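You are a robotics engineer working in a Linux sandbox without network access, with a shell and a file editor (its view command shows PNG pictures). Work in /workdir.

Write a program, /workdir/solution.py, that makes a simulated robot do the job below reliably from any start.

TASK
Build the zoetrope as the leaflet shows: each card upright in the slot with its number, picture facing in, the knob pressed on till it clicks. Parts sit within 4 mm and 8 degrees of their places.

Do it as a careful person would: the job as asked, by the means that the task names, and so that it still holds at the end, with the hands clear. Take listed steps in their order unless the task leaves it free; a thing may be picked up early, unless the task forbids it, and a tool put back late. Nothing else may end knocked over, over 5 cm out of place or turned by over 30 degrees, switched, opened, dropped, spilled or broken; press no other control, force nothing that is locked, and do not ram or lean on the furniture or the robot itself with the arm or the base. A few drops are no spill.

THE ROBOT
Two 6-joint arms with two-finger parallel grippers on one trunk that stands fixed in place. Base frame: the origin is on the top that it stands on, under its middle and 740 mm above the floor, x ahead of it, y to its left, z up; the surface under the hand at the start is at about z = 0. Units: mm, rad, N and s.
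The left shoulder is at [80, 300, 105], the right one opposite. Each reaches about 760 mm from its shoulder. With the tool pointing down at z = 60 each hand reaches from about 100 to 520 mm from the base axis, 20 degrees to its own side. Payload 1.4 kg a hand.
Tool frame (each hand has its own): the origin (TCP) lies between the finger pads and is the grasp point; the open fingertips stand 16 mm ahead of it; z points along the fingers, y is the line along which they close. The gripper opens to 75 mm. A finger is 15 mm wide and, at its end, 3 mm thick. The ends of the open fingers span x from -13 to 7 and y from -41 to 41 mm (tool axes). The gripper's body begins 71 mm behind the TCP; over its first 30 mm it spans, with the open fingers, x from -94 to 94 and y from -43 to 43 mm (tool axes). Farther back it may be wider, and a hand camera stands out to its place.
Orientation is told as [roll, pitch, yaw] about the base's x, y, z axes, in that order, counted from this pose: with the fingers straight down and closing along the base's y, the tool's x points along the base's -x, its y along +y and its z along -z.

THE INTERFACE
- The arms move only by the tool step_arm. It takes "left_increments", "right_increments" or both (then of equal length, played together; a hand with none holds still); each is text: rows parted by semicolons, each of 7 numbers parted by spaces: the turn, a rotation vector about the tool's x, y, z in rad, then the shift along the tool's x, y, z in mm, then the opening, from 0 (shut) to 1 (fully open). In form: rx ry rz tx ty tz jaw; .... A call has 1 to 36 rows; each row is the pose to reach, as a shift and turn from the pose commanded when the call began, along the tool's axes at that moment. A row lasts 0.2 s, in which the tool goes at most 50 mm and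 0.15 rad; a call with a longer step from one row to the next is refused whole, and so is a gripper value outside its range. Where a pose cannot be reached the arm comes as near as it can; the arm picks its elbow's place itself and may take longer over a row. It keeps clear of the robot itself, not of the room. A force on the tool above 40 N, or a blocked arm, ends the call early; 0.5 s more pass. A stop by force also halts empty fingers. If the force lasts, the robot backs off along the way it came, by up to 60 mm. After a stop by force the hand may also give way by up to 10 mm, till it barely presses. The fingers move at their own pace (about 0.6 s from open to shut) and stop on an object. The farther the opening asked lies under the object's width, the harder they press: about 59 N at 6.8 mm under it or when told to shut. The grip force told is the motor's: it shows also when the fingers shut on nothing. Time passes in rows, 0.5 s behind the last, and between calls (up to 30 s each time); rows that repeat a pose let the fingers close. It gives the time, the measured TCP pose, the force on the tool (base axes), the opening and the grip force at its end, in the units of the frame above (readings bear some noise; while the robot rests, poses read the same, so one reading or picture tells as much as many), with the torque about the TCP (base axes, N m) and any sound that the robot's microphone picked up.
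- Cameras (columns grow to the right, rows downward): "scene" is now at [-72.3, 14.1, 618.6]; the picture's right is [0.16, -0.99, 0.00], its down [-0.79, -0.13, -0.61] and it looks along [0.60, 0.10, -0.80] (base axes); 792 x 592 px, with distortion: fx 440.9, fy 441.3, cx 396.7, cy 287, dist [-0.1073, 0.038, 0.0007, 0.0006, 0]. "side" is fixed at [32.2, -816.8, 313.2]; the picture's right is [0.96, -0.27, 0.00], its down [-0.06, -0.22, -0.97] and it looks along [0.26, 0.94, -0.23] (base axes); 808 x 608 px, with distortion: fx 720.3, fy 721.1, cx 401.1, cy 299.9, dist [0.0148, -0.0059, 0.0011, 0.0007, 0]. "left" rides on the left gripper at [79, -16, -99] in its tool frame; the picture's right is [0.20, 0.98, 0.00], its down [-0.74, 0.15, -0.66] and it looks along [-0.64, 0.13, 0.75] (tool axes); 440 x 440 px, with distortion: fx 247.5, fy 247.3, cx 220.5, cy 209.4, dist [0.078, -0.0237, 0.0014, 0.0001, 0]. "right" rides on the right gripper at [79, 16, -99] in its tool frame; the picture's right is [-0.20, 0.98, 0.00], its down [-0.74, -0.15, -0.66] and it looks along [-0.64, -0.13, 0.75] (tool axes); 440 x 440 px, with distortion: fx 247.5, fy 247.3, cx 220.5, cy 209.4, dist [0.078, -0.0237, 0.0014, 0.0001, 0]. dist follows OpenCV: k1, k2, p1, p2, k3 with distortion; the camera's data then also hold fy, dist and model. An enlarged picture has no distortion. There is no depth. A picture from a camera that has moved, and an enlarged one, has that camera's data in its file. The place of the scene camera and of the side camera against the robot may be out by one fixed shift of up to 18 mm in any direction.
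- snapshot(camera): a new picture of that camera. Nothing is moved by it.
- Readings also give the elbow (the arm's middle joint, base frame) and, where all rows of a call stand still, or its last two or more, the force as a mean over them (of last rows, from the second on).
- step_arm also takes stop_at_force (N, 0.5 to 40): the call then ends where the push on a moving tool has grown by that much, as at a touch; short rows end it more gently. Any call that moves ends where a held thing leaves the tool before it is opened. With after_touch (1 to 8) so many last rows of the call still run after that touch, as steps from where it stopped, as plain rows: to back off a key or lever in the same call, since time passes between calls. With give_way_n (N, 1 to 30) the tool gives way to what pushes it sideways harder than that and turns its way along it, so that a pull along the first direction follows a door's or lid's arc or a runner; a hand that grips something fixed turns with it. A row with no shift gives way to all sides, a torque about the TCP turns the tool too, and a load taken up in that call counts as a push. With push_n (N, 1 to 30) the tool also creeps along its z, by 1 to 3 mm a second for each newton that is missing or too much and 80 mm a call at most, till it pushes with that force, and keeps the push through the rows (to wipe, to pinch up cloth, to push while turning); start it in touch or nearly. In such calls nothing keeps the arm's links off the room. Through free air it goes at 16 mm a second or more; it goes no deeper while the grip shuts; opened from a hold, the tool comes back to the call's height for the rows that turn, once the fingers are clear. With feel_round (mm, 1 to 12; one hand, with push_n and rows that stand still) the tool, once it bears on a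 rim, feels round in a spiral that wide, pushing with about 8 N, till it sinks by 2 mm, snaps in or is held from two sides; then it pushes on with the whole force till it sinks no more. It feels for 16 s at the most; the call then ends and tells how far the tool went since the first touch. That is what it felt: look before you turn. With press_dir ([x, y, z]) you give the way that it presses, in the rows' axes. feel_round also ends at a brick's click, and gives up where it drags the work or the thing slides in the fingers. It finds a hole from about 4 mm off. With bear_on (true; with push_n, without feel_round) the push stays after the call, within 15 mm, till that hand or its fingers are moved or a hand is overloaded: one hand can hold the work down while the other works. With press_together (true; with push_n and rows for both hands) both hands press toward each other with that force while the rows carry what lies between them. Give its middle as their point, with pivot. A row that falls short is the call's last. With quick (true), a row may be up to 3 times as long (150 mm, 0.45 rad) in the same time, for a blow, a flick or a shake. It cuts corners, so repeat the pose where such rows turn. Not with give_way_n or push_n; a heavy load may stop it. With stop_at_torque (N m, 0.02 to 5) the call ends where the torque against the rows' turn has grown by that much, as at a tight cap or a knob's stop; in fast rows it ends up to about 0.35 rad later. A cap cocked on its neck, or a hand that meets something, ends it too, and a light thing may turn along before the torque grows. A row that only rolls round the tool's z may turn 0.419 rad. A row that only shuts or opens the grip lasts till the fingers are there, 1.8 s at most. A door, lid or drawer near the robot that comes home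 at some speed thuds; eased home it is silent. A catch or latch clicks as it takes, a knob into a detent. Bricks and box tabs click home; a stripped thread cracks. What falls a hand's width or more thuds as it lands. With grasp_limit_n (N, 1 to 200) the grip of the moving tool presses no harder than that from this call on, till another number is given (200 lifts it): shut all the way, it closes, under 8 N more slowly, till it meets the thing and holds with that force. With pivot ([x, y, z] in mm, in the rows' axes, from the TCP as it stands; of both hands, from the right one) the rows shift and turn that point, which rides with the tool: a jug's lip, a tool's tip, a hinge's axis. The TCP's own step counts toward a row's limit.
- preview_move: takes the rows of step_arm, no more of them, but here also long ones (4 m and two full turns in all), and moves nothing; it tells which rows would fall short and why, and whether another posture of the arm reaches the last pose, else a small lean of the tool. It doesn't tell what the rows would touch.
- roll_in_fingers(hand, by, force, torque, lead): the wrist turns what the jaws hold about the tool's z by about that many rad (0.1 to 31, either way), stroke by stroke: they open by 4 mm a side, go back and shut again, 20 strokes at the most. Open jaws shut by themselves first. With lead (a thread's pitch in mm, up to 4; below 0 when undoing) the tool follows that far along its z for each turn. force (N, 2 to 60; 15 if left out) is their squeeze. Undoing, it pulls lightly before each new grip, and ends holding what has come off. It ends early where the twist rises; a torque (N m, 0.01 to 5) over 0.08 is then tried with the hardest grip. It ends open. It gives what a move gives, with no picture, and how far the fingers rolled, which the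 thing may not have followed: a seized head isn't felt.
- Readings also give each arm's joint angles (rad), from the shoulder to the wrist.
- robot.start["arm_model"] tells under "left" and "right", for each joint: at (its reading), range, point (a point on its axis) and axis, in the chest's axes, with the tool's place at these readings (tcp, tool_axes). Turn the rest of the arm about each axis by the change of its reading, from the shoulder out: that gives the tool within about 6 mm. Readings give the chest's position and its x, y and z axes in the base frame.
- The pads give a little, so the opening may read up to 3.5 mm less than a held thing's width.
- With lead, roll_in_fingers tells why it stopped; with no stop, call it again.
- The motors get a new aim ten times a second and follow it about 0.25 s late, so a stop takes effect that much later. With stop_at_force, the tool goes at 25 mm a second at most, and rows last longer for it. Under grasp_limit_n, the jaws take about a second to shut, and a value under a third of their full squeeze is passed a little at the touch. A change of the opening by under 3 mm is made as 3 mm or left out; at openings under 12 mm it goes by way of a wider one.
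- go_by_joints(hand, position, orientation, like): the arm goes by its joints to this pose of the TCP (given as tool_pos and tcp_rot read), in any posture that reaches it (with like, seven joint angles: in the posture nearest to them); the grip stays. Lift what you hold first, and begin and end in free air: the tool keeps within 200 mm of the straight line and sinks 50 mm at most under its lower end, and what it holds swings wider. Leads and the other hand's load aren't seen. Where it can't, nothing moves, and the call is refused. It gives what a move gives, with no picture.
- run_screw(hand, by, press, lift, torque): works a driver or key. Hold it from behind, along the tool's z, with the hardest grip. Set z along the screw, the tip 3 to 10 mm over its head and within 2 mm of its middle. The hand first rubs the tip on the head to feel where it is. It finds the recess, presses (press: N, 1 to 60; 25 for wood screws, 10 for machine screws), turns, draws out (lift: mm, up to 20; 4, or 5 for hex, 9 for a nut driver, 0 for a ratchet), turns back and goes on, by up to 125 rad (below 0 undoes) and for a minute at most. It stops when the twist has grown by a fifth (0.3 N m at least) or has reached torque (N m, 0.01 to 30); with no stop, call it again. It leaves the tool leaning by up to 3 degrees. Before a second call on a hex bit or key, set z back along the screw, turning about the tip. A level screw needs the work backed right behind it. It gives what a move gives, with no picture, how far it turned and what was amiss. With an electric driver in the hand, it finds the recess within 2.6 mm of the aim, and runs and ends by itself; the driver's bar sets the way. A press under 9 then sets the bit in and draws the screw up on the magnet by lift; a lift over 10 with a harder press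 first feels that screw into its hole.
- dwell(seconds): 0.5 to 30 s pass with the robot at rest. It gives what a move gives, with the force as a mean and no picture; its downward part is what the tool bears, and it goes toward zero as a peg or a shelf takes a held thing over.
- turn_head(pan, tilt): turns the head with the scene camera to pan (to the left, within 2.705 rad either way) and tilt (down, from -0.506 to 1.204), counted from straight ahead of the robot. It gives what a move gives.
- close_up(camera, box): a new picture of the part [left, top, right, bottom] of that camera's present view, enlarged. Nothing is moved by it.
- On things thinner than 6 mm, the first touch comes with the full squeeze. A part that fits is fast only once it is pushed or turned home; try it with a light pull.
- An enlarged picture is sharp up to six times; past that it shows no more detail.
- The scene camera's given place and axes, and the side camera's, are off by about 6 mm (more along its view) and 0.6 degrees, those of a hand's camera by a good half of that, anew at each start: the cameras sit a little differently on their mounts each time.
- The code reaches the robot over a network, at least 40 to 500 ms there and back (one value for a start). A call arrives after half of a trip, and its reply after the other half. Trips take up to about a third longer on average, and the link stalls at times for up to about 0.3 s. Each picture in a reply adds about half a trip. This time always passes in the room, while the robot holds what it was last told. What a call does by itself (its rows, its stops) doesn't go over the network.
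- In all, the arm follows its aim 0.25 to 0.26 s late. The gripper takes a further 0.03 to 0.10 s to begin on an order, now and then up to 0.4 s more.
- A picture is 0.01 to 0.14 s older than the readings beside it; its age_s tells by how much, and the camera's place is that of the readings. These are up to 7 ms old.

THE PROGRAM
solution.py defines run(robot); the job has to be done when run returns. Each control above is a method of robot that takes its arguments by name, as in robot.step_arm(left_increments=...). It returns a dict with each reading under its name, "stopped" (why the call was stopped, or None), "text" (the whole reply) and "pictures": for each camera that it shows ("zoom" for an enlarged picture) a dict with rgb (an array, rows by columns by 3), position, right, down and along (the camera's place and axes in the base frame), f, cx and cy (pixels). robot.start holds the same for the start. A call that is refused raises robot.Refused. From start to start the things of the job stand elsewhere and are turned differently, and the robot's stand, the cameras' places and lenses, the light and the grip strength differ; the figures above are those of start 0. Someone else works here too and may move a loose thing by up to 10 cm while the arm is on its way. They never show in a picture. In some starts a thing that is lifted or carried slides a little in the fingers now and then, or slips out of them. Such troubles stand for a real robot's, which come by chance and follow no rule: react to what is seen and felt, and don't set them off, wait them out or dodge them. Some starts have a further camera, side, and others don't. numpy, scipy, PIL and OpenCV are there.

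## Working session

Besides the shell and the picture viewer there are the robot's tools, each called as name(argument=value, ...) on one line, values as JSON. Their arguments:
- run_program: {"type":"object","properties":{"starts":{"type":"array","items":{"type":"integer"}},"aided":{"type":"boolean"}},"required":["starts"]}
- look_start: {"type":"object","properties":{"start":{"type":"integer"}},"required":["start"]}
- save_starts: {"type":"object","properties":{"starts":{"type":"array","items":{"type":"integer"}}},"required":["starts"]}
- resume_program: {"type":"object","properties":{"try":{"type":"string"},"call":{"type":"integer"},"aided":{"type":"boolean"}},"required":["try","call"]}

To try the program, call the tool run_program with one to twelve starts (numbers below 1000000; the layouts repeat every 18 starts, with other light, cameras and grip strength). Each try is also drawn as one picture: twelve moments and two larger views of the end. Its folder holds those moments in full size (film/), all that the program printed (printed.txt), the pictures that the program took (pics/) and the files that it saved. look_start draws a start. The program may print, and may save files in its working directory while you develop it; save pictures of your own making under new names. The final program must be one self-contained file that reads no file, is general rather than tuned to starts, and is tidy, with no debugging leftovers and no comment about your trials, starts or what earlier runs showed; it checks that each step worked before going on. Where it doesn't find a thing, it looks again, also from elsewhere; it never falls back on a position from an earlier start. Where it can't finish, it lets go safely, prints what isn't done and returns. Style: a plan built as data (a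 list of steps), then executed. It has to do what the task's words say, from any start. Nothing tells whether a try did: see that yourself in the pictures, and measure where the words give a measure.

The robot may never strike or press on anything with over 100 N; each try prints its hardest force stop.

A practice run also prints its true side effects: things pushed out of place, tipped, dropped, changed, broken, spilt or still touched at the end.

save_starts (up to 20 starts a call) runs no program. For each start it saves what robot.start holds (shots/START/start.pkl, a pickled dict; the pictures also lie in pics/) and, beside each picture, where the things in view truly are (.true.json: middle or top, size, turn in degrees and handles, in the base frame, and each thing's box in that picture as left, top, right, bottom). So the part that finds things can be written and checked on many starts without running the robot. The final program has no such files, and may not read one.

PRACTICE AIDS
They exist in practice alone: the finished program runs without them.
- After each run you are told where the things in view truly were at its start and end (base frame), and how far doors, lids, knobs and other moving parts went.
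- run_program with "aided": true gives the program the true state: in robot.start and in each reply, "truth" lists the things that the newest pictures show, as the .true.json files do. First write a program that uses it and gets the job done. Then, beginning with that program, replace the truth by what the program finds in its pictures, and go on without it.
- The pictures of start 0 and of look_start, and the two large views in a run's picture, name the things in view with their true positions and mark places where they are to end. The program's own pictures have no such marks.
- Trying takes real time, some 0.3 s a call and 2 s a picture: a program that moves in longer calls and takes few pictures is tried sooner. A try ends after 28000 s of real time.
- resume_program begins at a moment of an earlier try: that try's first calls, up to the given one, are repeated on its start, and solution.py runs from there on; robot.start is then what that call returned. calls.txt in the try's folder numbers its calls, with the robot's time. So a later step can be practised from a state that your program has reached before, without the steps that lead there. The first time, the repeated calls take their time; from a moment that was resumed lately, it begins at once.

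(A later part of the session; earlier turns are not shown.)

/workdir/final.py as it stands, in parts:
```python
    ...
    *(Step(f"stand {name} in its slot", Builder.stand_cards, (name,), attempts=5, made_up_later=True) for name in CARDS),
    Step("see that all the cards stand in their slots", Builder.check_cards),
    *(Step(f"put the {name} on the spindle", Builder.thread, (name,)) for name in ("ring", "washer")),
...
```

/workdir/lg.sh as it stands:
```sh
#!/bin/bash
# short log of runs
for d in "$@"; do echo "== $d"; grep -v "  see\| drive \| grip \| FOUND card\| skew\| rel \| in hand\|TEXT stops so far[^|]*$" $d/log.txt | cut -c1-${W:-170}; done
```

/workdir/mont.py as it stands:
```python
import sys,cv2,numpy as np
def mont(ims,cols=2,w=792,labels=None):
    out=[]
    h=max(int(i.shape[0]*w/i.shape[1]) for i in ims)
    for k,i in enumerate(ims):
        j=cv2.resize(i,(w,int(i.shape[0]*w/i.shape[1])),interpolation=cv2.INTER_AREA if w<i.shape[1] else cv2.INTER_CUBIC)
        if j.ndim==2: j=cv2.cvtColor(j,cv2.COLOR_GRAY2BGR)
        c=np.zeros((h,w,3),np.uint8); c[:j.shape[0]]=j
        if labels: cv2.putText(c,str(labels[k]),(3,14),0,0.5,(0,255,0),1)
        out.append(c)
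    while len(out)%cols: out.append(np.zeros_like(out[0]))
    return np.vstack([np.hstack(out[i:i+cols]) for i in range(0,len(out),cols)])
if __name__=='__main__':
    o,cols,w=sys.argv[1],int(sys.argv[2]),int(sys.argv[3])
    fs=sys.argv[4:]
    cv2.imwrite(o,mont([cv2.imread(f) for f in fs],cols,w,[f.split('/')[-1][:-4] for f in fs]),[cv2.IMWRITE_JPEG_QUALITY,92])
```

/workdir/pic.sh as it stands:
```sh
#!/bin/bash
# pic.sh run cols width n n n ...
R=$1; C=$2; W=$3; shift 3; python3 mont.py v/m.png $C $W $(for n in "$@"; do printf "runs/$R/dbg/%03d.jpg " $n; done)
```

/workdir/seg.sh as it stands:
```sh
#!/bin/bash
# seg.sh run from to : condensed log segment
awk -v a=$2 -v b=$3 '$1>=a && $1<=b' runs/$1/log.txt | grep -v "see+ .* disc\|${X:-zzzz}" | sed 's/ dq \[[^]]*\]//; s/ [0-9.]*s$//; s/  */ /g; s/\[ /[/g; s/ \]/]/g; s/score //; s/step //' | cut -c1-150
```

```bash
cd /workdir && W=200 ./lg.sh runs/023_start10 | grep -v "SAVED\| FOUND" | sed 's/  */ /g; s/ to \[.*//; s/stand card [0-9]* in its slot//; s/see that all the cards stand in their slots//' | awk '$1>140' | cut -c1-150
```

```text
== runs/023_start10
157 PICK card 1 right cost 7.4 lean 45 at [ 354.4 -121.7 9.9] q [0.3 0.1 2. 0.7 0.8 1.2]
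189 TURN -135
210 PICK card 2 left cost 5.6 lean 10 at [258.1 22.7 10.1] q [-0.9 0.3 1.7 1. -0.2 -0.6]
241 PICK card 3 left cost 6.1 lean 30 at [447.7 19.7 9.7] q [-0.5 0.7 1.2 1. -0.5 -0.9]
250 DROPPING card 3 18 33
251 TEXT heard: thud ['stopped', 'text', 'heard', 'pictures']
252 PRINT : the card 3 is not in the fingers
278 REFOUND card 3 [331.6 265.6 56.6] tilt 92 yaw -92 picture card [-4.4 -2.4 -7.4] 90 -40.0
282 CLOSER card 3 [331.5 264.2 56.8] tilt 92 yaw -103 picture card [-4.5 -3.8 -7.2] 90 -40.0
284 DRAG card 3 left cost 15.0 at [ -3. -11. 2.2] by [17.7 17.7 0. ] tool z [-0.1 -0.3 -1. ]
289 PRINT : the fingers don't get round the card 3 that way
294 PICK card 4 left cost 4.4 lean 30 at [ 254.8 -122. 10.2] q [-1.1 0.5 1.5 0.7 -0.3 -0.4]
342 PRINT : the card 4 doesn't go into its slot
346 PRINT : the right arm can't reach
350 PRINT : the right arm can't reach
354 PRINT : the right arm can't reach
357 PRINT : the right arm can't reach
368 PICK card 5 left cost 6.3 lean 25 at [352.7 21. 10. ] q [-0.7 0.4 1.6 0.9 -0.4 -0.8]
396 TURN 135
418 PICK card 6 left cost 8.4 lean 45 at [ 445.6 -124.9 9.8] q [-0.7 0.9 0.9 0.8 -0.6 -0.6]
429 DROPPING card 6 5 33
430 TEXT heard: thud ['stopped', 'text', 'heard', 'pictures']
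431 PRINT : the card 6 is not in the fingers
486 PRINT : the card 6 is nowhere to be seen
536 PRINT : the card 6 is nowhere to be seen
585 PRINT : the card 6 is nowhere to be seen
635 PRINT : the card 6 is nowhere to be seen
638 PICK card 7 left cost 4.1 lean 20 at [258.4 94.3 10.6] q [-0.7 -0. 2.1 0.9 -0.3 -0.8]
663 PICK card 8 left cost 7.3 lean 35 at [447. -52.5 10.2] q [-0.6 0.8 1. 1. -0.5 -0.8]
676 DROPPING card 8 8 17
677 TEXT heard: thud ['stopped', 'text', 'heard', 'pictures']
678 PRINT : the card 8 is not in the fingers
696 REFOUND card 8 [484.1 152. 41.2] tilt 1 yaw 31 picture card [ 0.1 -4. 0.2] 1 -59.0
696 PICK card 8 left cost 5.2 lean 20 at [484.7 152.4 10.2] q [-0.3 0.6 1.3 1. -0.3 -0.6]
720 PICK card 9 left cost 5.9 lean 30 at [351.4 -51.4 10.2] q [-0.8 0.5 1.4 0.8 -0.4 -0.7]
727 DROPPING card 9 12 21
728 TEXT heard: thud ['stopped', 'text', 'heard', 'pictures']
729 PRINT : the card 9 is not in the fingers
784 PRINT : the card 9 is nowhere to be seen
842 PRINT : the card 9 is nowhere to be seen
899 PRINT : the card 9 is nowhere to be seen
956 PRINT : the card 9 is nowhere to be seen
959 PICK card 10 left cost 7.4 lean 25 at [256.4 -49.7 10.2] q [-1. 0.3 1.7 0.8 -0.3 -0.5]
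983 TURN 75
998 PICK card 11 left cost 6.6 lean 20 at [448.7 91.8 10.1] q [-0.4 0.6 1.2 1.2 -0.4 -1.1]
1022 PICK card 12 left cost 7.2 lean 20 at [353.5 93.8 9.7] q [-0.5 0.3 1.7 1. -0.3 -0.9]
1062 PRINT : the card 3 is not in its slot
1094 REFOUND card 3 [375.1 188.3 63.7] tilt 90 yaw 11 picture card [ 0.1 0.3 -0.3] 90 126.0
1099 CLOSER card 3 [374.8 187.5 63.8] tilt 90 yaw 9 picture card [-0.2 -0.5 -0.2] 90 126.0
1099 DRAG card 3 left cost 8.8 at [-3.3 5.3 51.6] by [-32.5 -56.3 0. ] tool z [ 0.3 -0.1 -1. ]
1110 REFOUND card 3 [370. 129. 11.7] tilt 90 yaw -4 picture card [-2. -2. -0.3] 90 -78.0
1113 CLOSER card 3 [370.3 129.5 11.6] tilt 90 yaw 9 picture card [-1.7 -1.5 -0.4] 90 -78.0
1113 DRAG card 3 left cost 5.7 at [ 1.5 0. 31. ] by [65. 0. 0.] tool z [-0. -0. -1.]
1127 REFOUND card 3 [414.3 133.4 11.7] tilt 90 yaw 9 picture card [-1.7 -2.6 -0.3] 90 -78.0
1130 CLOSER card 3 [414.8 134.3 11.8] tilt 90 yaw -3 picture card [-1.2 -1.7 -0.2] 90 -78.0
1130 PICK card 3 left edges cost 10.9 lean 90 at [445.3 140.3 11.6] q [-0.3 0.8 1.2 1.2 -0. 0.6]
1144 MEET card 3 ('right', np.float64(11.0), '[237.1 -14.7 159.9] r[-42.8 -80.8 46.6]') 1s
1188 TURN -120
1199 PICK card 4 left cost 6.5 lean 35 at [115.9 16. 8.6] q [-1.3 0.4 1.6 1.2 -0. 0.3]
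1206 PRINT : the card 4 is not where it was
1237 TEXT left hand out of reach, approached as far as the arm can: row 26 (row 26: the arm would meet the other arm; short by 20.0 mm and 0.052 rad) 
1238 TEXT right hand out of reach, approached as far as the arm can: row 1 (row 1: the arm would meet the other arm; short by 6.0 mm and 0.017 rad) ['
1270 PRINT : the card 4 is nowhere to be seen
1302 TEXT left hand out of reach, approached as far as the arm can: row 26 (row 26: the arm would meet the other arm; short by 19.0 mm and 0.052 rad) 
1303 TEXT right hand out of reach, approached as far as the arm can: row 1 (row 1: the arm would meet the other arm; short by 4.0 mm and 0.017 rad) ['
1335 PRINT : the card 4 is nowhere to be seen
1366 TEXT left hand out of reach, approached as far as the arm can: row 25 (row 25: the arm would meet the other arm; short by 12.0 mm and 0.035 rad) 
1367 TEXT right hand out of reach, approached as far as the arm can: row 1 (row 1: the arm would meet the other arm; short by 8.0 mm and 0.035 rad) ['
1399 PRINT : the card 4 is nowhere to be seen
1409 REFOUND card 4 [133.9 -19.7 16.3] tilt 90 yaw 30 picture card [-7.1 2.3 0.3] 90 120.0
1413 CLOSER card 4 [134.1 -19.8 16.4] tilt 90 yaw 30 picture card [-6.9 2.2 0.4] 90 120.0
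1415 PICK card 4 right cost 13.1 lean 55 at [118.7 7.1 16.3] q [ 0.8 -0.1 2.6 0.4 0.6 -1.9]
1463 REFOUND card 6 [385.5 -72.2 18. ] tilt 79 yaw -23 picture card [-5.5 -3.2 1. ] 80 -112.0
1466 CLOSER card 6 [382.8 -72.4 21.8] tilt 79 yaw -21 picture card [-8.2 -3.4 4.8] 80 -112.0
1468 PICK card 6 right edges cost 6.2 lean 78 at [410.9 -84.1 15.7] q [ 0.5 0.7 1.3 1.1 -0. -0.9]
1477 MEET card 6 ('left', np.float64(10.5), '[ 245.9 -156.8 152.9] r[ 8.7 -80.3 -39.1]') 2s
1567 PRINT : the card 9 is nowhere to be seen
1617 PRINT : the card 9 is nowhere to be seen
1647 REFOUND card 9 [480.4 215.1 12.5] tilt 89 yaw 61 picture card [ 1.4 -1.9 0.5] 90 -65.0
1650 CLOSER card 9 [479.5 214. 12.6] tilt 89 yaw 37 picture card [ 0.5 -3. 0.6] 90 -65.0
1650 PICK card 9 left edges cost 7.1 lean 90 at [451.1 201.6 12.2] q [-0.1 0.8 1.2 1.2 -0. 0.6]
1664 MEET card 9 ('right', np.float64(10.0), '[ 328.6 -174.4 154.8] r[ 2.8 3.4 -60.4]') 2s
1677 TURN -30
1706 PICK ring left cost 4.2 lean 30 at [439.3 417.7 9.4] q [0.3 0.2 2. 0.4 0.1 0.2]
1727 PICK washer left cost 5.8 lean 20 at [253.6 342.1 12.4] q [ 0.2 -0.4 2.5 0.7 0.2 0.6]
1753 PICK knob left cost 27.8 lean 40 at [144.9 343.4 -6. ] q [ 0.3 -0.3 2.5 1.2 0.3 1.8]
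1755 PRINT press the knob on till it clicks: the knob is not where it was
1774 REFOUND knob [145.8 346.8 5.8] tilt 23 yaw 59
1775 TEXT left hand out of reach, approached as far as the arm can: row 6 (row 6: the arm would meet the robot's body; short by 24.0 mm and 0.052 rad)
1777 PICK knob left cost 23.1 lean 15 at [144.9 342. -5.7] q [ 0.9 -0.3 2.6 1.1 -0.1 0.5]
1782 PRINT press the knob on till it clicks: the knob is not where it was
1804 REFOUND knob [145.5 347.3 8.6] tilt 30 yaw 61
1805 TEXT left hand out of reach, approached as far as the arm can: row 6 (row 6: the arm would meet the robot's body; short by 27.0 mm and 0.052 rad)
1807 PICK knob left cost 13.1 lean 15 at [143.6 341.4 -2.3] q [ 0.9 -0.2 2.5 1.1 -0.2 0.3]
1812 PRINT press the knob on till it clicks: the knob is not where it was
1833 REFOUND knob [147.9 346.1 5.9] tilt 24 yaw 59
1834 TEXT left hand out of reach, approached as far as the arm can: row 6 (row 6: the arm would meet the robot's body; short by 25.0 mm and 0.052 rad)
1836 PICK knob left cost 26.9 lean 35 at [147.3 341. -5.5] q [ 0.5 -0.3 2.5 1.2 0.2 1.6]
1840 PRINT press the knob on till it clicks: the knob is not where it was
1860 REFOUND knob [148.1 346. 6.2] tilt 23 yaw 59
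1861 TEXT left hand out of reach, approached as far as the arm can: row 6 (row 6: the arm would meet the robot's body; short by 25.0 mm and 0.052 rad)
1863 PICK knob left cost 31.5 lean 40 at [147.4 341.1 -5.3] q [ 0.4 -0.3 2.5 1.2 0.3 1.8]
1867 PRINT press the knob on till it clicks: the knob is not where it was
1888 REFOUND knob [150.4 343.4 8.3] tilt 59 yaw 92
1889 TEXT left hand out of reach, approached as far as the arm can: row 6 (row 6: the arm would meet the robot's body; short by 23.0 mm and 0.035 rad)
1891 PRINT press the knob on till it clicks: the knob lies where no hand can take it
1911 REFOUND knob [149.1 345.5 6. ] tilt 24 yaw 60
1912 TEXT left hand out of reach, approached as far as the arm can: row 6 (row 6: the arm would meet the robot's body; short by 22.0 mm and 0.035 rad)
1914 PICK knob left cost 34.4 lean 30 at [148.4 340.4 -5.5] q [ 0.6 -0.3 2.5 1.2 0.2 1.5]
1918 PRINT press the knob on till it clicks: the knob is not where it was
1938 REFOUND knob [149.8 345.6 5.2] tilt 22 yaw 61
1939 TEXT left hand out of reach, approached as far as the arm can: row 6 (row 6: the arm would meet the robot's body; short by 26.0 mm and 0.052 rad)
1941 PICK knob left cost 36.2 lean 20 at [149. 341.1 -6.4] q [ 0.8 -0.3 2.5 1.2 0.1 1.4]
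1945 PRINT press the knob on till it clicks: the knob is not where it was
1947 PRINT Not done: press the knob on till it clicks; check the finished zoetrope
1949 END
```

```bash
cd /workdir && ./seg.sh 023_start10 1753 1782 | grep -v "card\|stand\|board" | awk '!/trial/ || $1>1772' | head -30; ./pic.sh 023_start10 4 330 1755 1774 1777 1781 1782 1804 1812 1840
```

```text
1753 see left sleeve 0.55/0.26 n 21 sur 1.2 [0.8 0.4 -0.7] [0.4 -0.1 0.]
1753 see+ left sleeve 0.57/0.26 n 20 sur 0.7 [0.6 0.4 0.1] [0.5 -0.1 0.]
1753 see left ring 0.79/0.76 n 268 sur 6.0 [-0.1 -0.4 -0.5] [-0.2 0.3 -0.1]
1753 see left washer 0.76/0.77 n 108 sur 5.1 [-2.9 -0.2 2.6] [-0.5 -0.3 0.]
1753 rel washer [-0.1 -0.3 122.5] r[-0.1 -0.1 0.] 0.46
1753 SAVED 22 real 5988 sim 3763 cpu 1679
1753 PICK knob left cost 27.8 lean 40 at [144.9 343.4 -6.] q [0.3 -0.3 2.5 1.2 0.3 1.8] to [359.7 228. 140.7] [-0.2 -0.3 2. 0.8 -0.1 0.]
1754 drive left by [-197.9 119. -121.7] short [0.9 -0.3 -1.1] F [1.4, 0.3, 1.1] w 40.0
1755 see left knob 0.25/0.23 n 131 sur 2.3 [-2.3 -3.8 -3.5] [0.3 -0.2 0.]
1755 see+ left knob 0.25/0.22 n 131 sur 2.1 [-0.4 -5.9 -4.5] [0.8 0.1 -0.1]
1755 PRINT press the knob on till it clicks: the knob is not where it was
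1756 drive left by [0.4 -0.2 35.] short [-8. -3.2 3.1] F [-2.3, 0.3, -2.1] w 40.0
1763 drive left by [-38.6 205.2 170.9] short [1.4 0.6 0.9] F [-0.4, -2.0, -3.4] w 40.0
1764 drive right by [-144. -551.7 59.6] short [1.3 -0.5 1.3] F [1.1, -2.2, 3.5] w 74.7
1772 drive left by [74.5 -118.4 -79.7] short [0.2 0.5 0.1] F [1.4, 1.8, 0.9] w 74.7
1774 see+ left trial 0.61/0.55 n 109 sur 7.9 [1.4 -2.4 -10.8] [0.6 0.3 0.]
1774 see+ left trial 0.79/0.76 n 79 sur 1.6 [-3.8 -2.3 -6.9] [-3.2 1.4 1.8]
1774 see left knob 0.79/0.77 n 97 sur 7.8 [3.7 -4.3 -13.5] [5.2 -7.4 1.3]
1774 REFOUND knob [145.8 346.8 5.8] tilt 23 yaw 59
1775 TEXT left hand out of reach, approached as far as the arm can: row 6 (row 6: the arm would meet the robot's body; short by 24.0 mm and 0.052 rad)
1777 PICK knob left cost 23.1 lean 15 at [144.9 342. -5.7] q [0.9 -0.3 2.6 1.1 -0.1 0.5] to [359.7 228. 140.7] [-0.2 0.1 1.5 1.3 -0.1 0.]
1778 drive right by [145.8 550.7 -57.9] short [-0.2 0.1 1.] F [1.5, 3.0, 1.8] w 74.7
1779 drive left by [62.7 -74.3 -36.8] short [-3. -0.7 -0.4] F [-1.0, 1.7, 1.1] w 39.6
1780 see left knob 0.40/0.38 n 125 sur 2.7 [-0.5 -3.7 -5.9] [0.9 0.7 -0.4]
1780 see+ left knob 0.44/0.41 n 124 sur 1.6 [-0.5 -3.7 -4.7] [1.9 0.7 -0.5]
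1781 drive left by [-2.8 -5. -44.7] short [-2.3 1.7 -1.3] F [1.6, 3.3, 11.3] w 39.6
1782 see left knob 0.25/0.22 n 126 sur 0.2 [0.2 0.3 -0.] [0.2 0.2 -0.1]
1782 see+ left knob 0.24/0.23 n 127 sur 0.7 [0.9 2.2 1.1] [1.2 0.6 -0.3]
1782 PRINT press the knob on till it clicks: the knob is not where it was[ WARN:0@0.009] global loadsave.cpp:275 findDecoder imread_('runs/023_start10/dbg/1777.jpg'): can't open/read file: check file path/integrity
[ WARN:0@0.009] global loadsave.cpp:275 findDecoder imread_('runs/023_start10/dbg/1781.jpg'): can't open/read file: check file path/integrity
Traceback (most recent call last):
  File "/workdir/mont.py", line 16, in <module>
    cv2.imwrite(o,mont([cv2.imread(f) for f in fs],cols,w,[f.split('/')[-1][:-4] for f in fs]),[cv2.IMWRITE_JPEG_QUALITY,92])
                  ~~~~^^^^^^^^^^^^^^^^^^^^^^^^^^^^^^^^^^^^^^^^^^^^^^^^^^^^^^^^^^^^^^^^^^^^^^^^
  File "/workdir/mont.py", line 4, in mont
    h=max(int(i.shape[0]*w/i.shape[1]) for i in ims)
  File "/workdir/mont.py", line 4, in <genexpr>
    h=max(int(i.shape[0]*w/i.shape[1]) for i in ims)
              ^^^^^^^
AttributeError: 'NoneType' object has no attribute 'shape'
```

View /workdir/v/m.png

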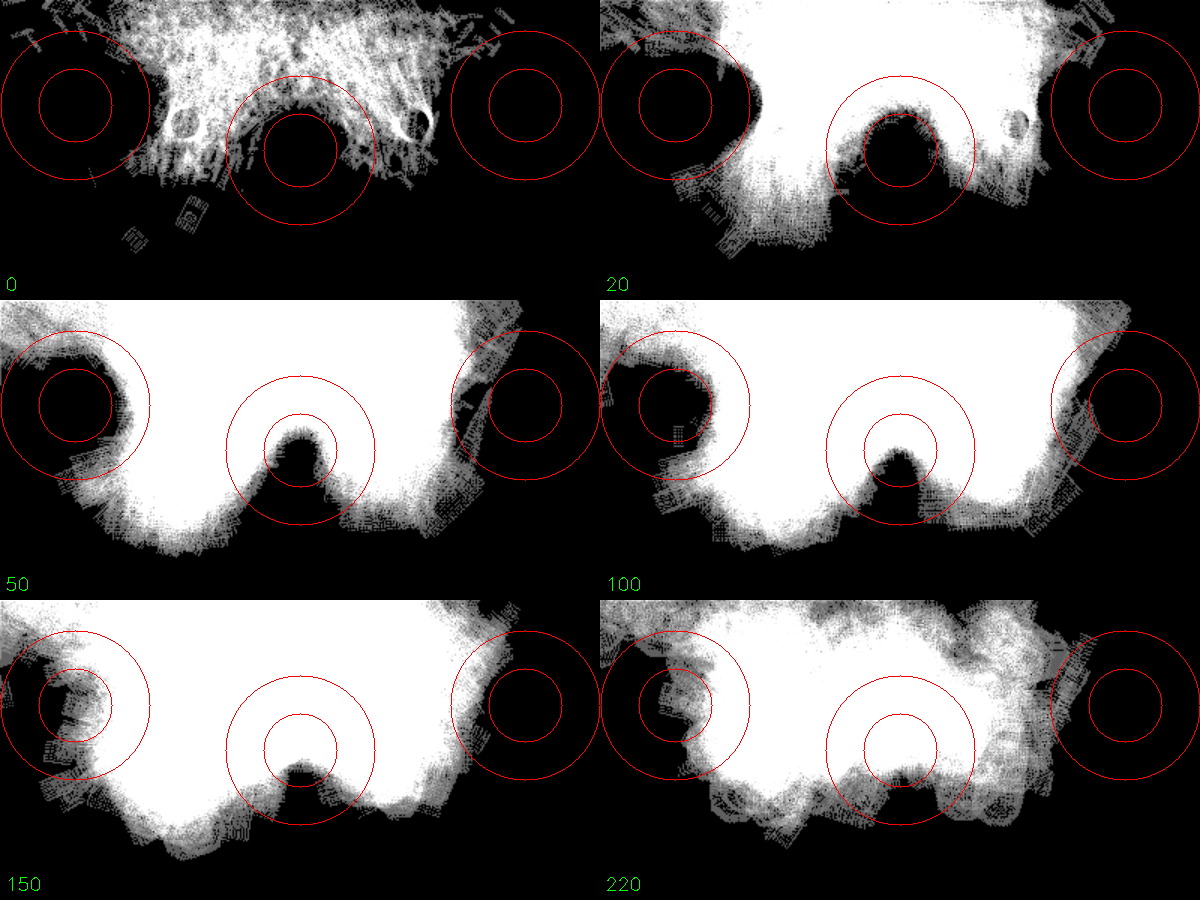

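```bash
cd /workdir && cat > pic.sh <<'EOF'
#!/bin/bash
# pic.sh run cols width n n n ...
R=$1; C=$2; W=$3; shift 3; rm -f v/m.png; python3 mont.py v/m.png $C $W $(for n in "$@"; do f=$(printf "runs/$R/dbg/%03d.jpg" $n); [ -f $f ] && echo $f; done)
EOF
./pic.sh 023_start10 4 330 1755 1774 1780 1782 1812 1840 1867 1888
```

```text
(no output)
```

View /workdir/v/m.png

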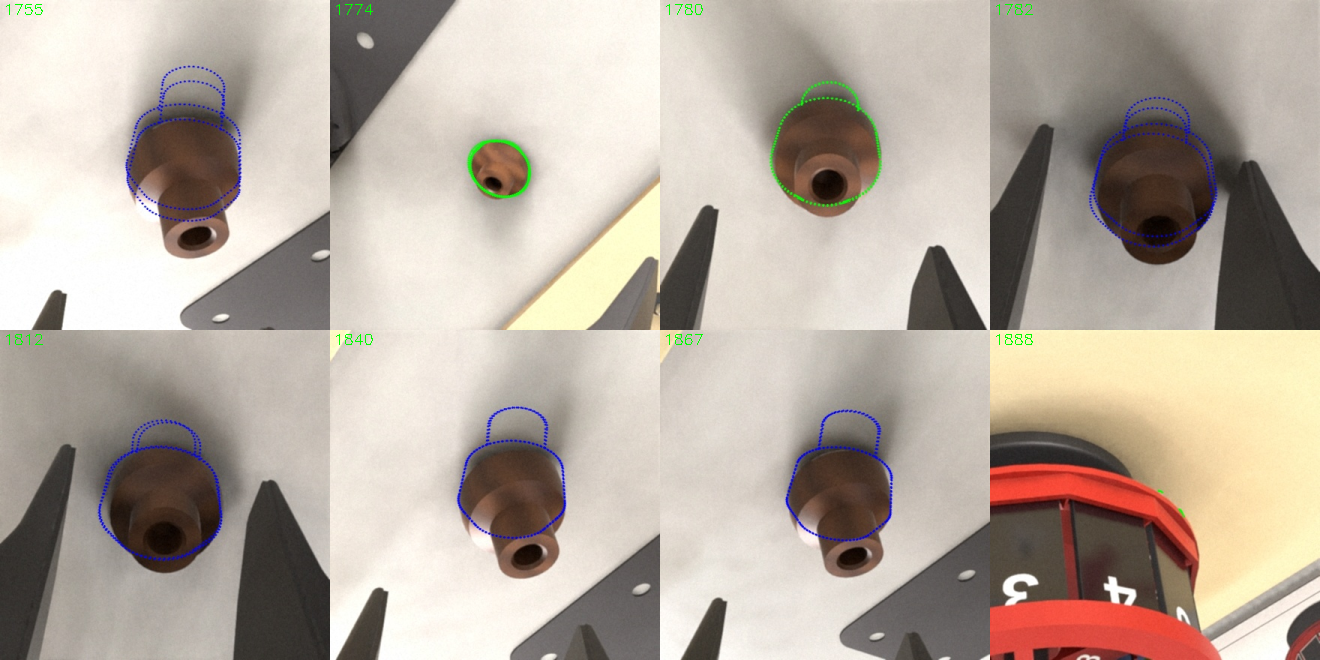

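```bash
cd /workdir && ./seg.sh 023_start10 431 486 | grep "trial" | awk '{print $1, $3, $5, $7}' | awk '{a[$1]=a[$1] " " $3; c[$1]=$2} END {for (k in a) print k, c[k], a[k]}' | sort -n | head -50; ls runs/023_start10/dbg | grep jpg | awk -F. '$1>=431 && $1<=486' | tr '\n' ' '
```

```text
438 scene  0.55/0.25 0.72/0.36 0.80/0.31
439 scene  0.58/0.31 0.62/0.25 0.78/0.26
440 scene  0.47/0.24 0.39/0.23 0.70/0.35
441 scene  0.55/0.23 0.43/0.23 0.62/0.39
442 scene  0.45/0.16 0.63/0.17 0.74/0.27
448 scene  0.54/0.17 0.74/0.38 0.83/0.30
449 scene  0.44/0.18 0.44/0.34 0.55/0.21
450 scene  0.63/0.54 0.73/0.45 0.99/0.99
451 scene  0.57/0.45 0.47/0.37 0.54/0.45
452 scene  0.48/0.19 0.66/0.34 0.66/0.22
457 right  0.40/0.25 0.34/0.19 0.88/0.75
458 right  0.33/0.18 0.37/0.34 0.98/0.98
465 left  0.76/0.50 0.97/0.96 0.96/0.94
470 left  0.45/0.38 0.35/0.25 0.81/0.58
473 scene  0.59/0.45 0.68/0.33 0.96/0.96
474 scene  0.61/0.53 0.74/0.44 0.99/0.99
475 scene  0.58/0.47 0.44/0.34 0.57/0.30
476 scene  0.46/0.14 0.72/0.19 0.83/0.39
477 scene  0.63/0.27 0.71/0.29 0.89/0.61
482 scene  0.60/0.45 0.97/0.93 0.91/0.64
483 scene  0.38/0.26 0.75/0.38 0.69/0.39
484 scene  0.37/0.18 0.35/0.13 0.55/0.45
485 scene  0.56/0.25 0.43/0.30 0.60/0.26
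486 scene  0.21/0.14 0.29/0.17 0.67/0.22
434.jpg 435.jpg 436.jpg 437.jpg 438.jpg 439.jpg 440.jpg 441.jpg 442.jpg 447.jpg 448.jpg 449.jpg 450.jpg 451.jpg 452.jpg 454.jpg 456.jpg 457.jpg 458.jpg 460.jpg 462.jpg 464.jpg 465.jpg 467.jpg 469.jpg 470.jpg 472.jpg 473.jpg 474.jpg 475.jpg 476.jpg 477.jpg 481.jpg 482.jpg 483.jpg 484.jpg 485.jpg 486.jpg 
```

```bash
cd /workdir && sed -n 98,243p src/b_view.py; cat src/c_fit.py
```

```text
class Shape:
    """Points on a part's edges. Each has two faces, and cues for when the first, the second or both show."""

    def __init__(self, pitch):
        self.pitch, self.rows, self.flanks, self.solids = pitch, np.zeros((0, 15)), [], []
        self.pattern = None

    @cached_property
    def cloud(self):
        """Points that stand for the part in clearances and in framing pictures."""
        points = np.vstack([solid.corners for solid in self.solids] + [self.rows[:, :3]])
        return points[np.unique(np.floor(points / 4), axis=0, return_index=True)[1]]

    @cached_property
    def middle(self):
        return (self.cloud.min(0) + self.cloud.max(0)) / 2

    @cached_property
    def radius(self):
        return float(np.linalg.norm(self.cloud - self.middle, axis=1).max())

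    def add(self, *columns):
        n = len(columns[0])
        self.rows = np.vstack([self.rows, np.hstack([np.broadcast_to(c, (n, 3)) for c in columns])])

    def spread(self, length):
        n = max(1, round(length / self.pitch))
        return ((np.arange(n) + 0.5) / n)[:, None]

    def line(self, a, b, face1, face2, cues, R=np.eye(3)):
        a, b = R @ a, R @ b
        self.add(a + (b - a) * self.spread(norm(b - a)), unit(b - a), R @ unit(face1), R @ unit(face2), cues)

    def painted(self, a, b, face, cue):
        """A border between colours on a flat face; the cue's inside lies left of the way from a to b."""
        out = 0.01 * unit(np.cross(np.subtract(b, a), face))
        self.line(a, b, face - out, face + out, (NONE, NONE, cue))

    def printed(self, loop, face, cue):
        for a, b in zip(loop, np.roll(loop, -1, 0)):
            if math.dist(a, b) > 1.5:
                self.painted(a, b, face, cue)

    def rim(self, r, z, face1, face2, cues):
        """A circular edge; its faces are given as (outward, upward)."""
        out = circle(1, 0, max(12, round(2 * math.pi * r / self.pitch)))
        faces = [out * unit(f)[0] + EZ * unit(f)[1] for f in (face1, face2)]
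        self.add(out * r + EZ * z, np.cross(EZ, out), *faces, cues)

    def turned(self, profile, cue, creases=(), skip=()):
        """A convex body of revolution from (radius, height) pairs, bottom to top."""
        faces = [(0, -1)] + [(b[1] - a[1], a[0] - b[0]) for a, b in zip(profile, profile[1:])] + [(0, 1)]
        for k, (r, z) in enumerate(profile):
            if k not in skip:
                self.rim(r, z, faces[k], faces[k + 1], (cue, cue, ANY if k in creases else NONE))
        self.flanks += [(*a, *b, cue) for a, b in zip(profile, profile[1:]) if math.dist(a, b) > 2]
        self.solids.append(Solid(np.vstack([circle(r, z) for r, z in profile])))

    def outline(self, eye):
        """Points, tangents, outward directions and cues of the edges that face an eye."""
        P, D, A, B, C = np.split(self.rows, 5, axis=1)
        sight = (eye - P) / np.linalg.norm(eye - P, axis=1, keepdims=True)
        grazing = 0.2 * (dots(A, B) > 0.99)
        a, b = dots(A, sight) > grazing, dots(B, sight) > grazing
        parts = [(P, D, np.where((a & b)[:, None], B - A, A + B), np.select([a & b, a, b], [C[:, 2], C[:, 0], C[:, 1]]))]
        for r0, z0, r1, z1, cue in self.flanks:
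            c = (r0 + (r1 - r0) * (eye[2] - z0) / (z1 - z0)) / max(math.hypot(*eye[:2]), 1e-6)
            for s in (-1, 1) if abs(c) < 1 else ():
                out = circle(1, 0, 1, math.atan2(eye[1], eye[0]) + s * math.acos(c))[0]
                way = out * (r1 - r0) + EZ * (z1 - z0)
                X = out * r0 + EZ * z0 + way * self.spread(norm(way))
                parts.append((X, X * 0 + unit(way), X * 0 + out * (z1 - z0) + EZ * (r0 - r1), np.full(len(X), cue)))
        P, D, O, C = (np.concatenate(column) for column in zip(*parts))
        keep = C != NONE
        for solid in self.solids:
            keep &= ~solid.hides(P, eye, -0.3)
        return P[keep], D[keep], O[keep], C[keep].astype(int)


# ---------------------------------------------------------------- matching edges

def image_edges(view, M, P, D, O):
    """Edge points of a part at M in the camera's frame: their places there, pixels and outward normals."""
    Y = apply(M, P)
    uv = view.pixels(Y)
    along = view.pixels(Y + 0.1 * D @ M[:3, :3].T) - uv
    n = along[:, ::-1] * (1, -1) / (np.linalg.norm(along, axis=1, keepdims=True) + 1e-9)
    return Y, uv, n * np.where(dots(n, view.pixels(Y + 0.1 * O @ M[:3, :3].T) - uv) < 0, -1, 1)[:, None]


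def cue_steps(fall, cues):
    """How strongly colour differences (inside less outside) show each edge's cue."""
    out = np.linalg.norm(fall, axis=-1) * 0.6
    for cue in set(cues.tolist()) - {ANY}:
        out[cues == cue] = fall[cues == cue] @ np.array(CUES[cue], np.float32)
    return out


def find_edges(view, uv, n, cues, doubt):
    """Offset along each normal to the likeliest edge within a few `doubt` pixels, and its clearness (0..1)."""
    reach = int(2.5 * doubt + 3)
    s = np.arange(-reach - 1, reach + 2, dtype=float)
    line = uv[:, None] + n[:, None] * s[:, None]
    side = (n[:, ::-1] * (1.5, -1.5))[:, None]
    left, mid, right = (sample(view.blurred(0.8), line + k * side) for k in (-1, 0, 1))
    colour = (left + mid + right) / 3
    fall = colour[:, :-2] - colour[:, 2:]
    step = cue_steps(fall, cues)
    square = dots(fall, fall)
    aslant = dots(left - right, left - right)[:, 1:-1]
    floor = 2.0 + 4.0 * view.grain + 0.02 * colour[:, 1:-1].mean(-1)
    clear = step.clip(0) ** 2 / (step ** 2 + floor ** 2) * square / (square + aslant + 1e-6)
    peak = np.zeros(step.shape, bool)
    peak[:, 1:-1] = (step[:, 1:-1] >= step[:, :-2]) & (step[:, 1:-1] > step[:, 2:])
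    worth = peak * clear * step.clip(0) ** 0.3 * np.exp(-0.5 * (s[1:-1] / (1.5 * doubt + 0.5)) ** 2)
    i, k = np.arange(len(uv)), worth.argmax(1).clip(1, step.shape[1] - 2)
    a, b, c = step[i, k - 1], step[i, k], step[i, k + 1]
    return s[k + 1] + np.clip(0.5 * (a - c) / np.minimum(a - 2 * b + c, -1e-6), -0.5, 0.5), clear[i, k] * peak[i, k]


def likely_shifts(view, uv, n, cues, spread, slack, count):
    """Picture shifts, within the 2 x 2 covariance `spread`, that lay an outline on edges to about `slack` pixels."""
    every = max(1, len(uv) // 160)
    uv, n, cues = uv[::every], n[::every], cues[::every]
    reach = np.minimum(3.5 * np.sqrt(np.diag(spread)), view.size * 0.7)
    cell = max(1.0, slack, reach.max() / 45)
    small = cv2.resize(view.blurred(0.8), None, fx=1 / cell, fy=1 / cell, interpolation=cv2.INTER_AREA)
    small = cv2.GaussianBlur(small, (0, 0), 0.7)
    gx, gy = cv2.Sobel(small, -1, 1, 0) / -4, cv2.Sobel(small, -1, 0, 1) / -4
    rx, ry = np.ceil(reach / cell).astype(int) + 1
    total = np.zeros((2 * ry + 1, 2 * rx + 1), np.float32)
    at = np.round((uv + 0.5) / cell - 0.5).astype(int)
    for cue in set(cues.tolist()):
        mix = np.array(CUES.get(cue, (0.3, 0.3, 0.4)), np.float32)
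        g = np.stack([gx @ mix, gy @ mix], -1)
        g /= np.sqrt(dots(g, g) + (5 + 3 * view.grain) ** 2)[..., None]
        g = np.pad(g, ((2 * ry, 2 * ry), (2 * rx, 2 * rx), (0, 0)))
        for (x, y), normal in zip(at[cues == cue] + (rx, ry), n[cues == cue].astype(np.float32)):
            patch = g[max(y, 0):y + 2 * ry + 1, max(x, 0):x + 2 * rx + 1]
            if min(x, y) >= 0 and patch.shape[:2] == total.shape:
                agree = patch @ normal
                total += (np.abs(agree) if cue == ANY else agree.clip(0)) ** 3
    shifts = np.stack(np.meshgrid(np.arange(-rx, rx + 1), np.arange(-ry, ry + 1)), -1) * cell
    total *= np.exp(-0.02 * dots(shifts @ np.linalg.inv(spread + np.eye(2)), shifts))
    peaks = (total == cv2.dilate(total, np.ones((5, 5)))) & (total >= 0.7 * total.max())
    return shifts[peaks][np.argsort(-total[peaks])[:count]], cell


def twisted(step):
    return frame(rot(step[:3]), step[3:])


def adjoint(T):
    """Carries a small motion (turn, shift) from a frame's own axes to its parent's."""
    R, A = T[:3, :3], np.zeros((6, 6))
    A[:3, :3] = A[3:, 3:] = R
    A[3:, :3] = np.cross(T[:3, 3], R.T).T
    return A


def pixel_rates(view, M, P):
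    """How the pixels of a part's points move with a small motion of the part in its own frame."""
    Y = apply(M, P)
    g = np.zeros((len(P), 2, 3))
    g[:, 0, 0], g[:, 1, 1] = view.f[0] / Y[:, 2], view.f[1] / Y[:, 2]
    g[:, :, 2] = -view.f * Y[:, :2] / Y[:, 2:] ** 2
    g = g @ M[:3, :3]
    return np.concatenate([np.cross(P[:, None], g), g], -1)


@dataclass
class Match:
    """What one picture tells of a part's pose M in the camera's frame, as a correction to the expected pose."""
    M: np.ndarray
    step: np.ndarray
    information: np.ndarray
    pull: np.ndarray
    score: float            # the share of the outline that lies on edges
    closure: float          # the same, with each side of the outline counting alike and a missing one dearly
    count: int
    surprise: float

    @property
    def merit(self):
        return self.score - 0.003 * self.surprise


def settle_outline(view, M, cov, outline, step, doubt):
    """Draws an outline onto the picture's edges from a first guess."""
    prior = np.linalg.inv(cov + 1e-10 * np.eye(6))
    doubts = [max(1.0, doubt * 0.62 ** k) for k in range(int(math.log(max(doubt, 1)) / 0.478) + 4)]
    for k, doubt in enumerate(doubts):
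        now = M @ twisted(step)
        if k in (0, len(doubts) - 3):
            edges = outline(now)
        Y, uv, n = image_edges(view, now, *edges[:3])
        seen = view.shows(uv) & (Y[:, 2] > 30)
        if seen.sum() < 8:
            return None
        offset, clear = find_edges(view, uv[seen], n[seen], edges[3][seen], doubt)
        J = np.einsum("ni,nij->nj", n[seen], pixel_rates(view, now, edges[0][seen]))
        J = np.hstack([J[:, :3] @ rot(-step[:3] / 2), J[:, 3:] @ rot(-step[:3])])
        noise = np.hypot(0.4, 0.12 * view.f[0] / Y[seen, 2])
        wanted = offset + J @ step
        for _ in range(4):
            miss = wanted - J @ step
            weight = clear / (1 + (miss / (0.8 * doubt + noise)) ** 2) ** 2
            weight = weight / noise ** 2 * min(1, 40 / seen.sum()) / doubt
            information, pull = J.T @ (J * weight[:, None]), J.T @ (weight * wanted)
            step = np.linalg.solve(information + prior, pull)
    hit = clear * (np.abs(wanted - J @ step) < 0.5 + 1.5 * noise)
    sides = np.maximum(n[seen] @ circle(1, 0, 8)[:, :2].T, 0) ** 8
    closure = np.exp(np.average(np.log(hit @ sides / (sides.sum(0) + 1e-9) + 0.1), weights=np.minimum(sides.sum(0), 3))) - 0.1
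    return Match(M @ twisted(step), step, information, pull, hit.mean(), closure, len(hit), step @ prior @ step)


def match_outline(view, M, cov, outline, tries=3):
    """Finds a part expected at M, give or take `cov`; `outline` gives its visible edges for a pose."""
    P, D, O, cues = outline(M)
    if len(P) < 8:
        return None
    Y, uv, n = image_edges(view, M, P, D, O)
    near = view.shows(uv, -40) & (Y[:, 2] > 30)
    if near.sum() < 8:
        return None
    rates = pixel_rates(view, M, P[near])
    mean = rates.mean(0)
    spread = mean @ cov @ mean.T
    gain = cov @ mean.T @ np.linalg.inv(spread + 0.25 * np.eye(2))
    J = np.einsum("ni,nij->nj", n[near], rates)
    slack = math.sqrt(max(np.mean(dots(J @ (cov - gain @ mean @ cov), J)), 0))
    shifts, cell = likely_shifts(view, uv[near], n[near], cues[near], spread, min(slack, 0.04 * np.ptp(uv[near], axis=0).max()), tries)
    found = [settle_outline(view, M, cov, outline, gain @ shift, max(1.5, cell, slack)) for shift in shifts]
    return max(filter(None, found), key=lambda m: m.merit, default=None)


def pattern_turn(view, M, pattern, visible):
    """The turn about its axis that lays a red part's pattern on the picture, and how well it fits then (0..1)."""
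    X, pale = pattern
    uv = view.pixels(apply(M, X))
    seen = view.shows(uv) & visible(M, X.reshape(-1, 3)).reshape(pale.shape)
    if seen.mean() < 0.2:
        return 0.0, 0.0
    rgb = sample(view.blurred(0.8), uv) + 4
    shade = rgb[..., 1] / (rgb[..., 0] + rgb[..., 1])
    shade = (shade - shade[seen].mean()) * seen

    def slide(a, b):
        return np.fft.irfft(np.fft.rfft(a) * np.fft.rfft(b).conj()).sum(0)

    spread = slide(seen, pale ** 2) - slide(seen, pale) ** 2 / seen.sum()
    fit = slide(shade, pale) / np.sqrt((shade ** 2).sum() * np.maximum(spread, 0.3 * spread.max()) + 1e-9)
    return wrap(2 * math.pi * fit.argmax() / len(fit)), float(fit.max())
```

```bash
cd /workdir && ./seg.sh 023_start10 729 784 | grep "trial" | awk '{print $1, $3, $5, $7}' | awk '{a[$1]=a[$1] " " $3; c[$1]=$2} END {for (k in a) print k, c[k], a[k]}' | sort -n | grep "/0.[6-9]"; ./seg.sh 023_start10 1206 1270 | grep "trial" | awk '{print $1, $3, $5, $7}' | awk '{a[$1]=a[$1] " " $3; c[$1]=$2} END {for (k in a) print k, c[k], a[k]}' | sort -n | grep "/0.[6-9]"; ./pic.sh 023_start10 4 330 450 457 458 465 470 473 474 482
```

```text
736 scene  0.82/0.39 0.88/0.44 0.93/0.90
738 scene  0.61/0.27 0.68/0.28 0.89/0.61
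744 scene  0.41/0.41 0.92/0.85 0.94/0.92
748 scene  0.67/0.23 0.89/0.49 0.89/0.90
753 left  0.34/0.19 0.97/0.96 0.97/0.96
756 left  0.25/0.19 0.88/0.76 0.88/0.77
757 left  0.23/0.13 0.86/0.82 0.81/0.66
764 right  0.44/0.47 0.94/0.91 0.89/0.79
765 right  0.33/0.24 0.91/0.88 0.94/0.91
766 right  0.42/0.25 0.83/0.66 0.94/0.93
773 scene  0.64/0.57 0.75/0.48 0.99/0.99
780 scene  0.29/0.12 0.97/0.95 0.92/0.85
1221 scene  0.42/0.33 0.95/0.92 0.94/0.90
1228 right  0.37/0.38 0.94/0.90 0.92/0.83
1229 right  0.39/0.28 0.66/0.57 0.87/0.86
1232 right  0.23/0.16 0.95/0.93 0.75/0.73
1233 right  0.36/0.27 0.42/0.32 0.94/0.81
1234 right  0.62/0.32 0.94/0.94 0.97/0.97
1236 right  0.21/0.18 0.94/0.94 0.94/0.94
1248 left  0.22/0.14 0.90/0.88 0.90/0.87
1249 left  0.26/0.20 0.83/0.83 0.82/0.82
1256 scene  0.40/0.30 0.96/0.95 0.94/0.92
1266 scene  0.28/0.12 0.96/0.94 0.96/0.94
1269 scene  0.43/0.19 0.35/0.17 0.94/0.89
```

View /workdir/v/m.png

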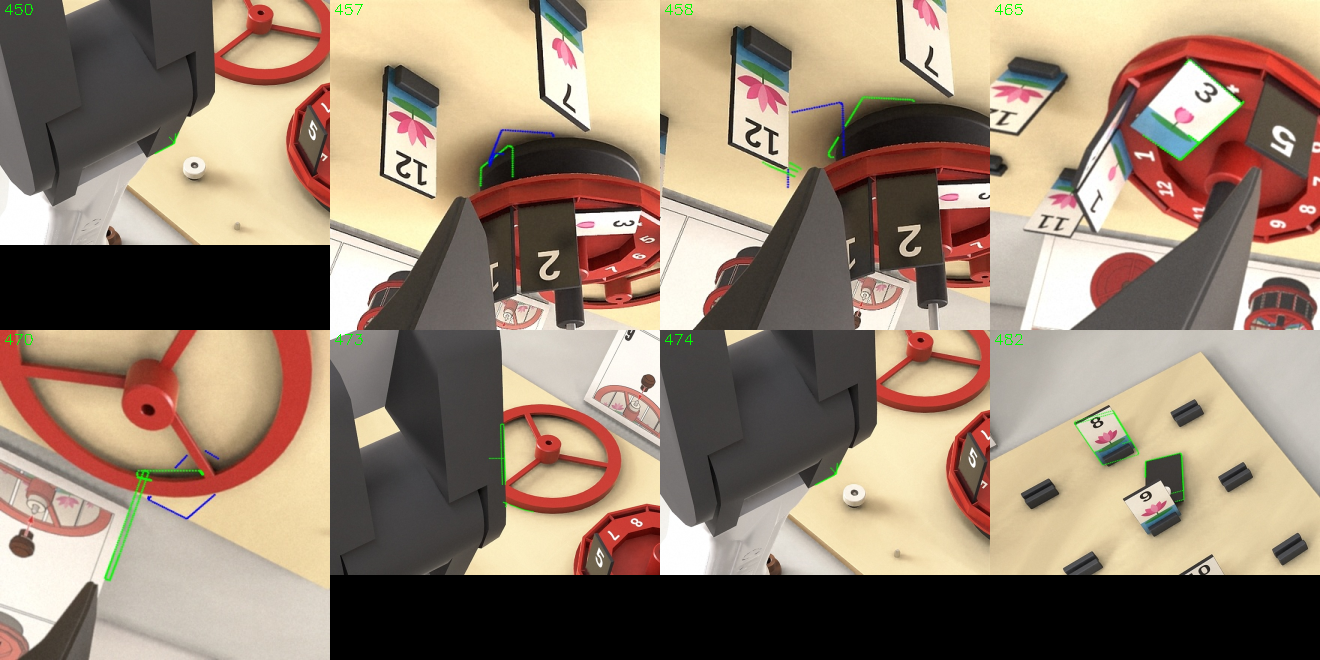

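```bash
cd /workdir && ./seg.sh 023_start10 276 294 | grep "card 3\|trial\|drive\|PRINT\| disc" | cut -c1-130; echo; grep -n "ring" runs/023_start0/log.txt | grep "rel\|PRINT\|PICK" | sed 's/  */ /g' | cut -c1-110 | head -50
```

```text
276 drive right by [47.5 599.5 -77.6] short [2.6 0.8 -0.3] F [-0.5, -0.2, 1.4] w 74.7
277 see right disc 0.31/0.32 n 516 sur 4.6 [-0.3 0.1 0.9] [-0.2 0.2 0.]
278 see+ right trial 0.75/0.70 n 68 sur 10.8 [30.8 -19.5 -6.8] [-0.1 0.6 0.2]
278 see+ right trial 0.71/0.72 n 124 sur 1.7 [-1. 8.3 -4.2] [-0.3 2.3 11.]
278 see+ right trial 0.84/0.81 n 36 sur 12.8 [6.3 -9.4 -2.2] [26.5 -26.8 -6.5]
278 see right card 3 0.74/0.76 n 66 sur 6.3 [-5. -3.2 -9.3] [-1.2 -1.5 1.3]
278 REFOUND card 3 [331.6 265.6 56.6] tilt 92 yaw -92 picture card [-4.4 -2.4 -7.4] 90 -40.0
279 drive left by [43.5 -203.1 -60.2] short [0.6 -1.3 0.8] F [-0.7, 1.1, 0.1] w 75.1
280 see left disc 0.39/0.40 n 560 sur 2.0 [-0.5 -1.1 -0.1] [0.1 -0.3 -0.]
281 see+ left trial 0.60/0.55 n 125 sur 6.8 [24.9 -12.9 -6.3] [0.2 0.1 -0.2]
281 see+ left trial 0.66/0.65 n 66 sur 6.4 [6.7 4. 6.4] [8.3 -6.7 13.4]
281 see+ left trial 0.81/0.54 n 17 sur 3.0 [1.7 -3.6 7.] [4.7 -15.1 -8.9]
282 see left card 3 0.65/0.19 n 72 sur 6.2 [-0.2 -1.6 0.3] [0.3 0.5 -0.3]
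282 see+ left card 3 0.95/0.96 n 38 sur 6.8 [9.5 12.4 -2.1] [-0.7 3. -1.2]
282 CLOSER card 3 [331.5 264.2 56.8] tilt 92 yaw -103 picture card [-4.5 -3.8 -7.2] 90 -40.0
284 DRAG card 3 left cost 15.0 at [-3. -11. 2.2] by [17.7 17.7 0.] tool z [-0.1 -0.3 -1.]
285 drive right by [-44.5 -595.1 75.1] short [0.6 -0.8 0.9] F [0.0, 1.0, -0.8] w 74.7
286 drive left by [37.4 67.1 -16.5] short [-1.5 -0.9 0.1] F [0.1, 0.9, 2.0] w 0.0
287 see left disc 0.61/0.60 n 553 sur 2.0 [-2.4 -1.5 2.2] [-0.2 0.2 -0.1]
287 see left card 3 0.42/0.11 n 79 sur 24.5 [-0.4 -2.9 1.4] [0.6 0.1 -0.9]
287 see+ left card 3 0.66/0.79 n 63 sur 4.0 [6.4 5.8 -0.3] [2.3 2.1 -1.2]
288 drive left by [-4.4 -5. -26.2] short [-0.5 2.7 -8.4] F [-0.4, 9.5, 16.2] w 0.0
289 see left disc 0.62/0.62 n 509 sur 3.1 [-0.4 -0. -0.7] [0.6 -0. 0.]
289 see left card 3 0.41/0.41 n 20 sur 2.5 [0.2 -0.5 0.2] [0.1 0.1 -0.]
289 see+ left card 3 0.79/0.79 n 18 sur 4.1 [-0.9 0. 0.] [0.5 -1.4 6.7]
289 PRINT stand card 3 in its slot: the fingers don't get round the card 3 that way
291 drive left by [0.2 -0. 35.] short [-0.4 -0.1 -0.1] F [4.0, 1.2, -0.1] w 12.9
294 see scene disc 0.68/0.67 n 537 sur 0.0 [0.5 -1.1 0.6] [-0. -0. -0.2]
294 see left disc 0.59/0.59 n 559 sur 2.2 [-0.3 -0.2 1.7] [-0.2 0. 0.3]
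294 see right disc nothing
294 see left card 3 nothing
294 see+ left card 3 nothing
294 skew card 3 0.00 [0. 0. 0.] r[0. 0. 0.]

1756:936 PICK ring left cost 4.3 lean 30 at [430.7 223. 10.8] q [-0.2 0.1 2.1 0.4 -0. 0. ] to [357.7 33. 109.5
1777:947 rel ring [ 2.9 1.2 161.3] r[-0.7 -0.3 0. ] 0.48
1788:950 rel ring [ 0.7 -0.4 137.7] r[-0.7 0.2 0. ] 0.35
1798:953 rel ring [ 1.6 -1.1 134.4] r[-0.9 -1.2 0. ] 0.32
1808:956 rel ring [ 0.4 -0.2 137.6] r[-0.2 0. 0. ] 0.30
1818:959 rel ring [ 1.2 -1.1 134.1] r[-0.8 -0.9 0. ] 0.29
1829:962 rel ring [ 0.6 -0.5 135.7] r[0.1 0.1 0. ] 0.28
1840:965 rel ring [ 1.4 -1. 133.8] r[ 0.6 -0.2 0. ] 0.29
1846:967 rel ring [ 1.9 -1.2 138.1] r[ 0.2 -0.4 -0. ] 0.42
1860:971 rel ring [ 0.1 -0.7 138.2] r[-0.2 0.1 0. ] 0.54
1871:974 rel ring [ 1.4 -1.8 133.7] r[0.8 0.6 0. ] 0.30
1885:978 rel ring [ 3.2 -0.5 139.8] r[-0.5 -0.3 0. ] 0.57
1899:982 rel ring [ 1.7 0.3 139.7] r[-0. -0.5 -0. ] 0.63
1913:986 rel ring [ 0.4 0.7 137.1] r[-0.1 -0.3 -0. ] 0.64
1928:990 rel ring [ 6.5 -8.5 131.6] r[9.7 8.9 0.4] 0.71
1929:990 PRINT put the ring on the spindle: the ring doesn't go on the spindle
1940:994 rel ring [ -0.9 3.5 154.8] r[0.7 1. 0. ] 0.35
1949:997 rel ring [ -1.7 0.9 136.6] r[0.3 0.4 0. ] 0.32
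1954:999 rel ring [ -1.5 1. 136.4] r[ 0.3 0.5 -0. ] 0.34
1959:1001 rel ring [ -0.6 0.4 137. ] r[0.2 0.1 0. ] 0.45
1968:1004 rel ring [ 5.9 -5.8 133.9] r[-1.6 -1.6 0. ] 0.30
1977:1007 rel ring [ -0.1 -0.5 137.9] r[-0.1 0.1 -0. ] 0.30
1986:1010 rel ring [ 6.3 -6.3 133.8] r[-1.7 -1.8 0. ] 0.29
1995:1013 rel ring [ -1.3 0.5 135. ] r[ 0.1 0.3 -0. ] 0.29
2000:1015 rel ring [ -0.4 -0.1 137.4] r[ 0.1 0.2 -0. ] 0.38
2009:1018 rel ring [ 7.5 -7.2 133.9] r[-2.1 -2.2 0. ] 0.29
2019:1021 rel ring [ -4.2 -1.6 137.5] r[ 0.1 0.3 -0. ] 0.28
2025:1023 rel ring [ -0.9 1. 135.8] r[0.6 0.1 0. ] 0.38
2034:1026 rel ring [ 0.6 -0.6 137. ] r[-0.1 0. 0. ] 0.35
2047:1030 rel ring [ 0.6 1.6 117.3] r[0.7 0.5 0. ] 0.66
2055:1034 rel ring [ 1.5 2. 97.4] r[-0.8 0.2 0. ] 0.54
2248:1090 rel ring [ 0.3 0.8 97.9] r[-0.1 0.1 -0. ] 0.13
```

```bash
cd /workdir && ./pic.sh 023_start10 4 330 278 282 287 289 291 292 1206 1409
```

```text
(no output)
```

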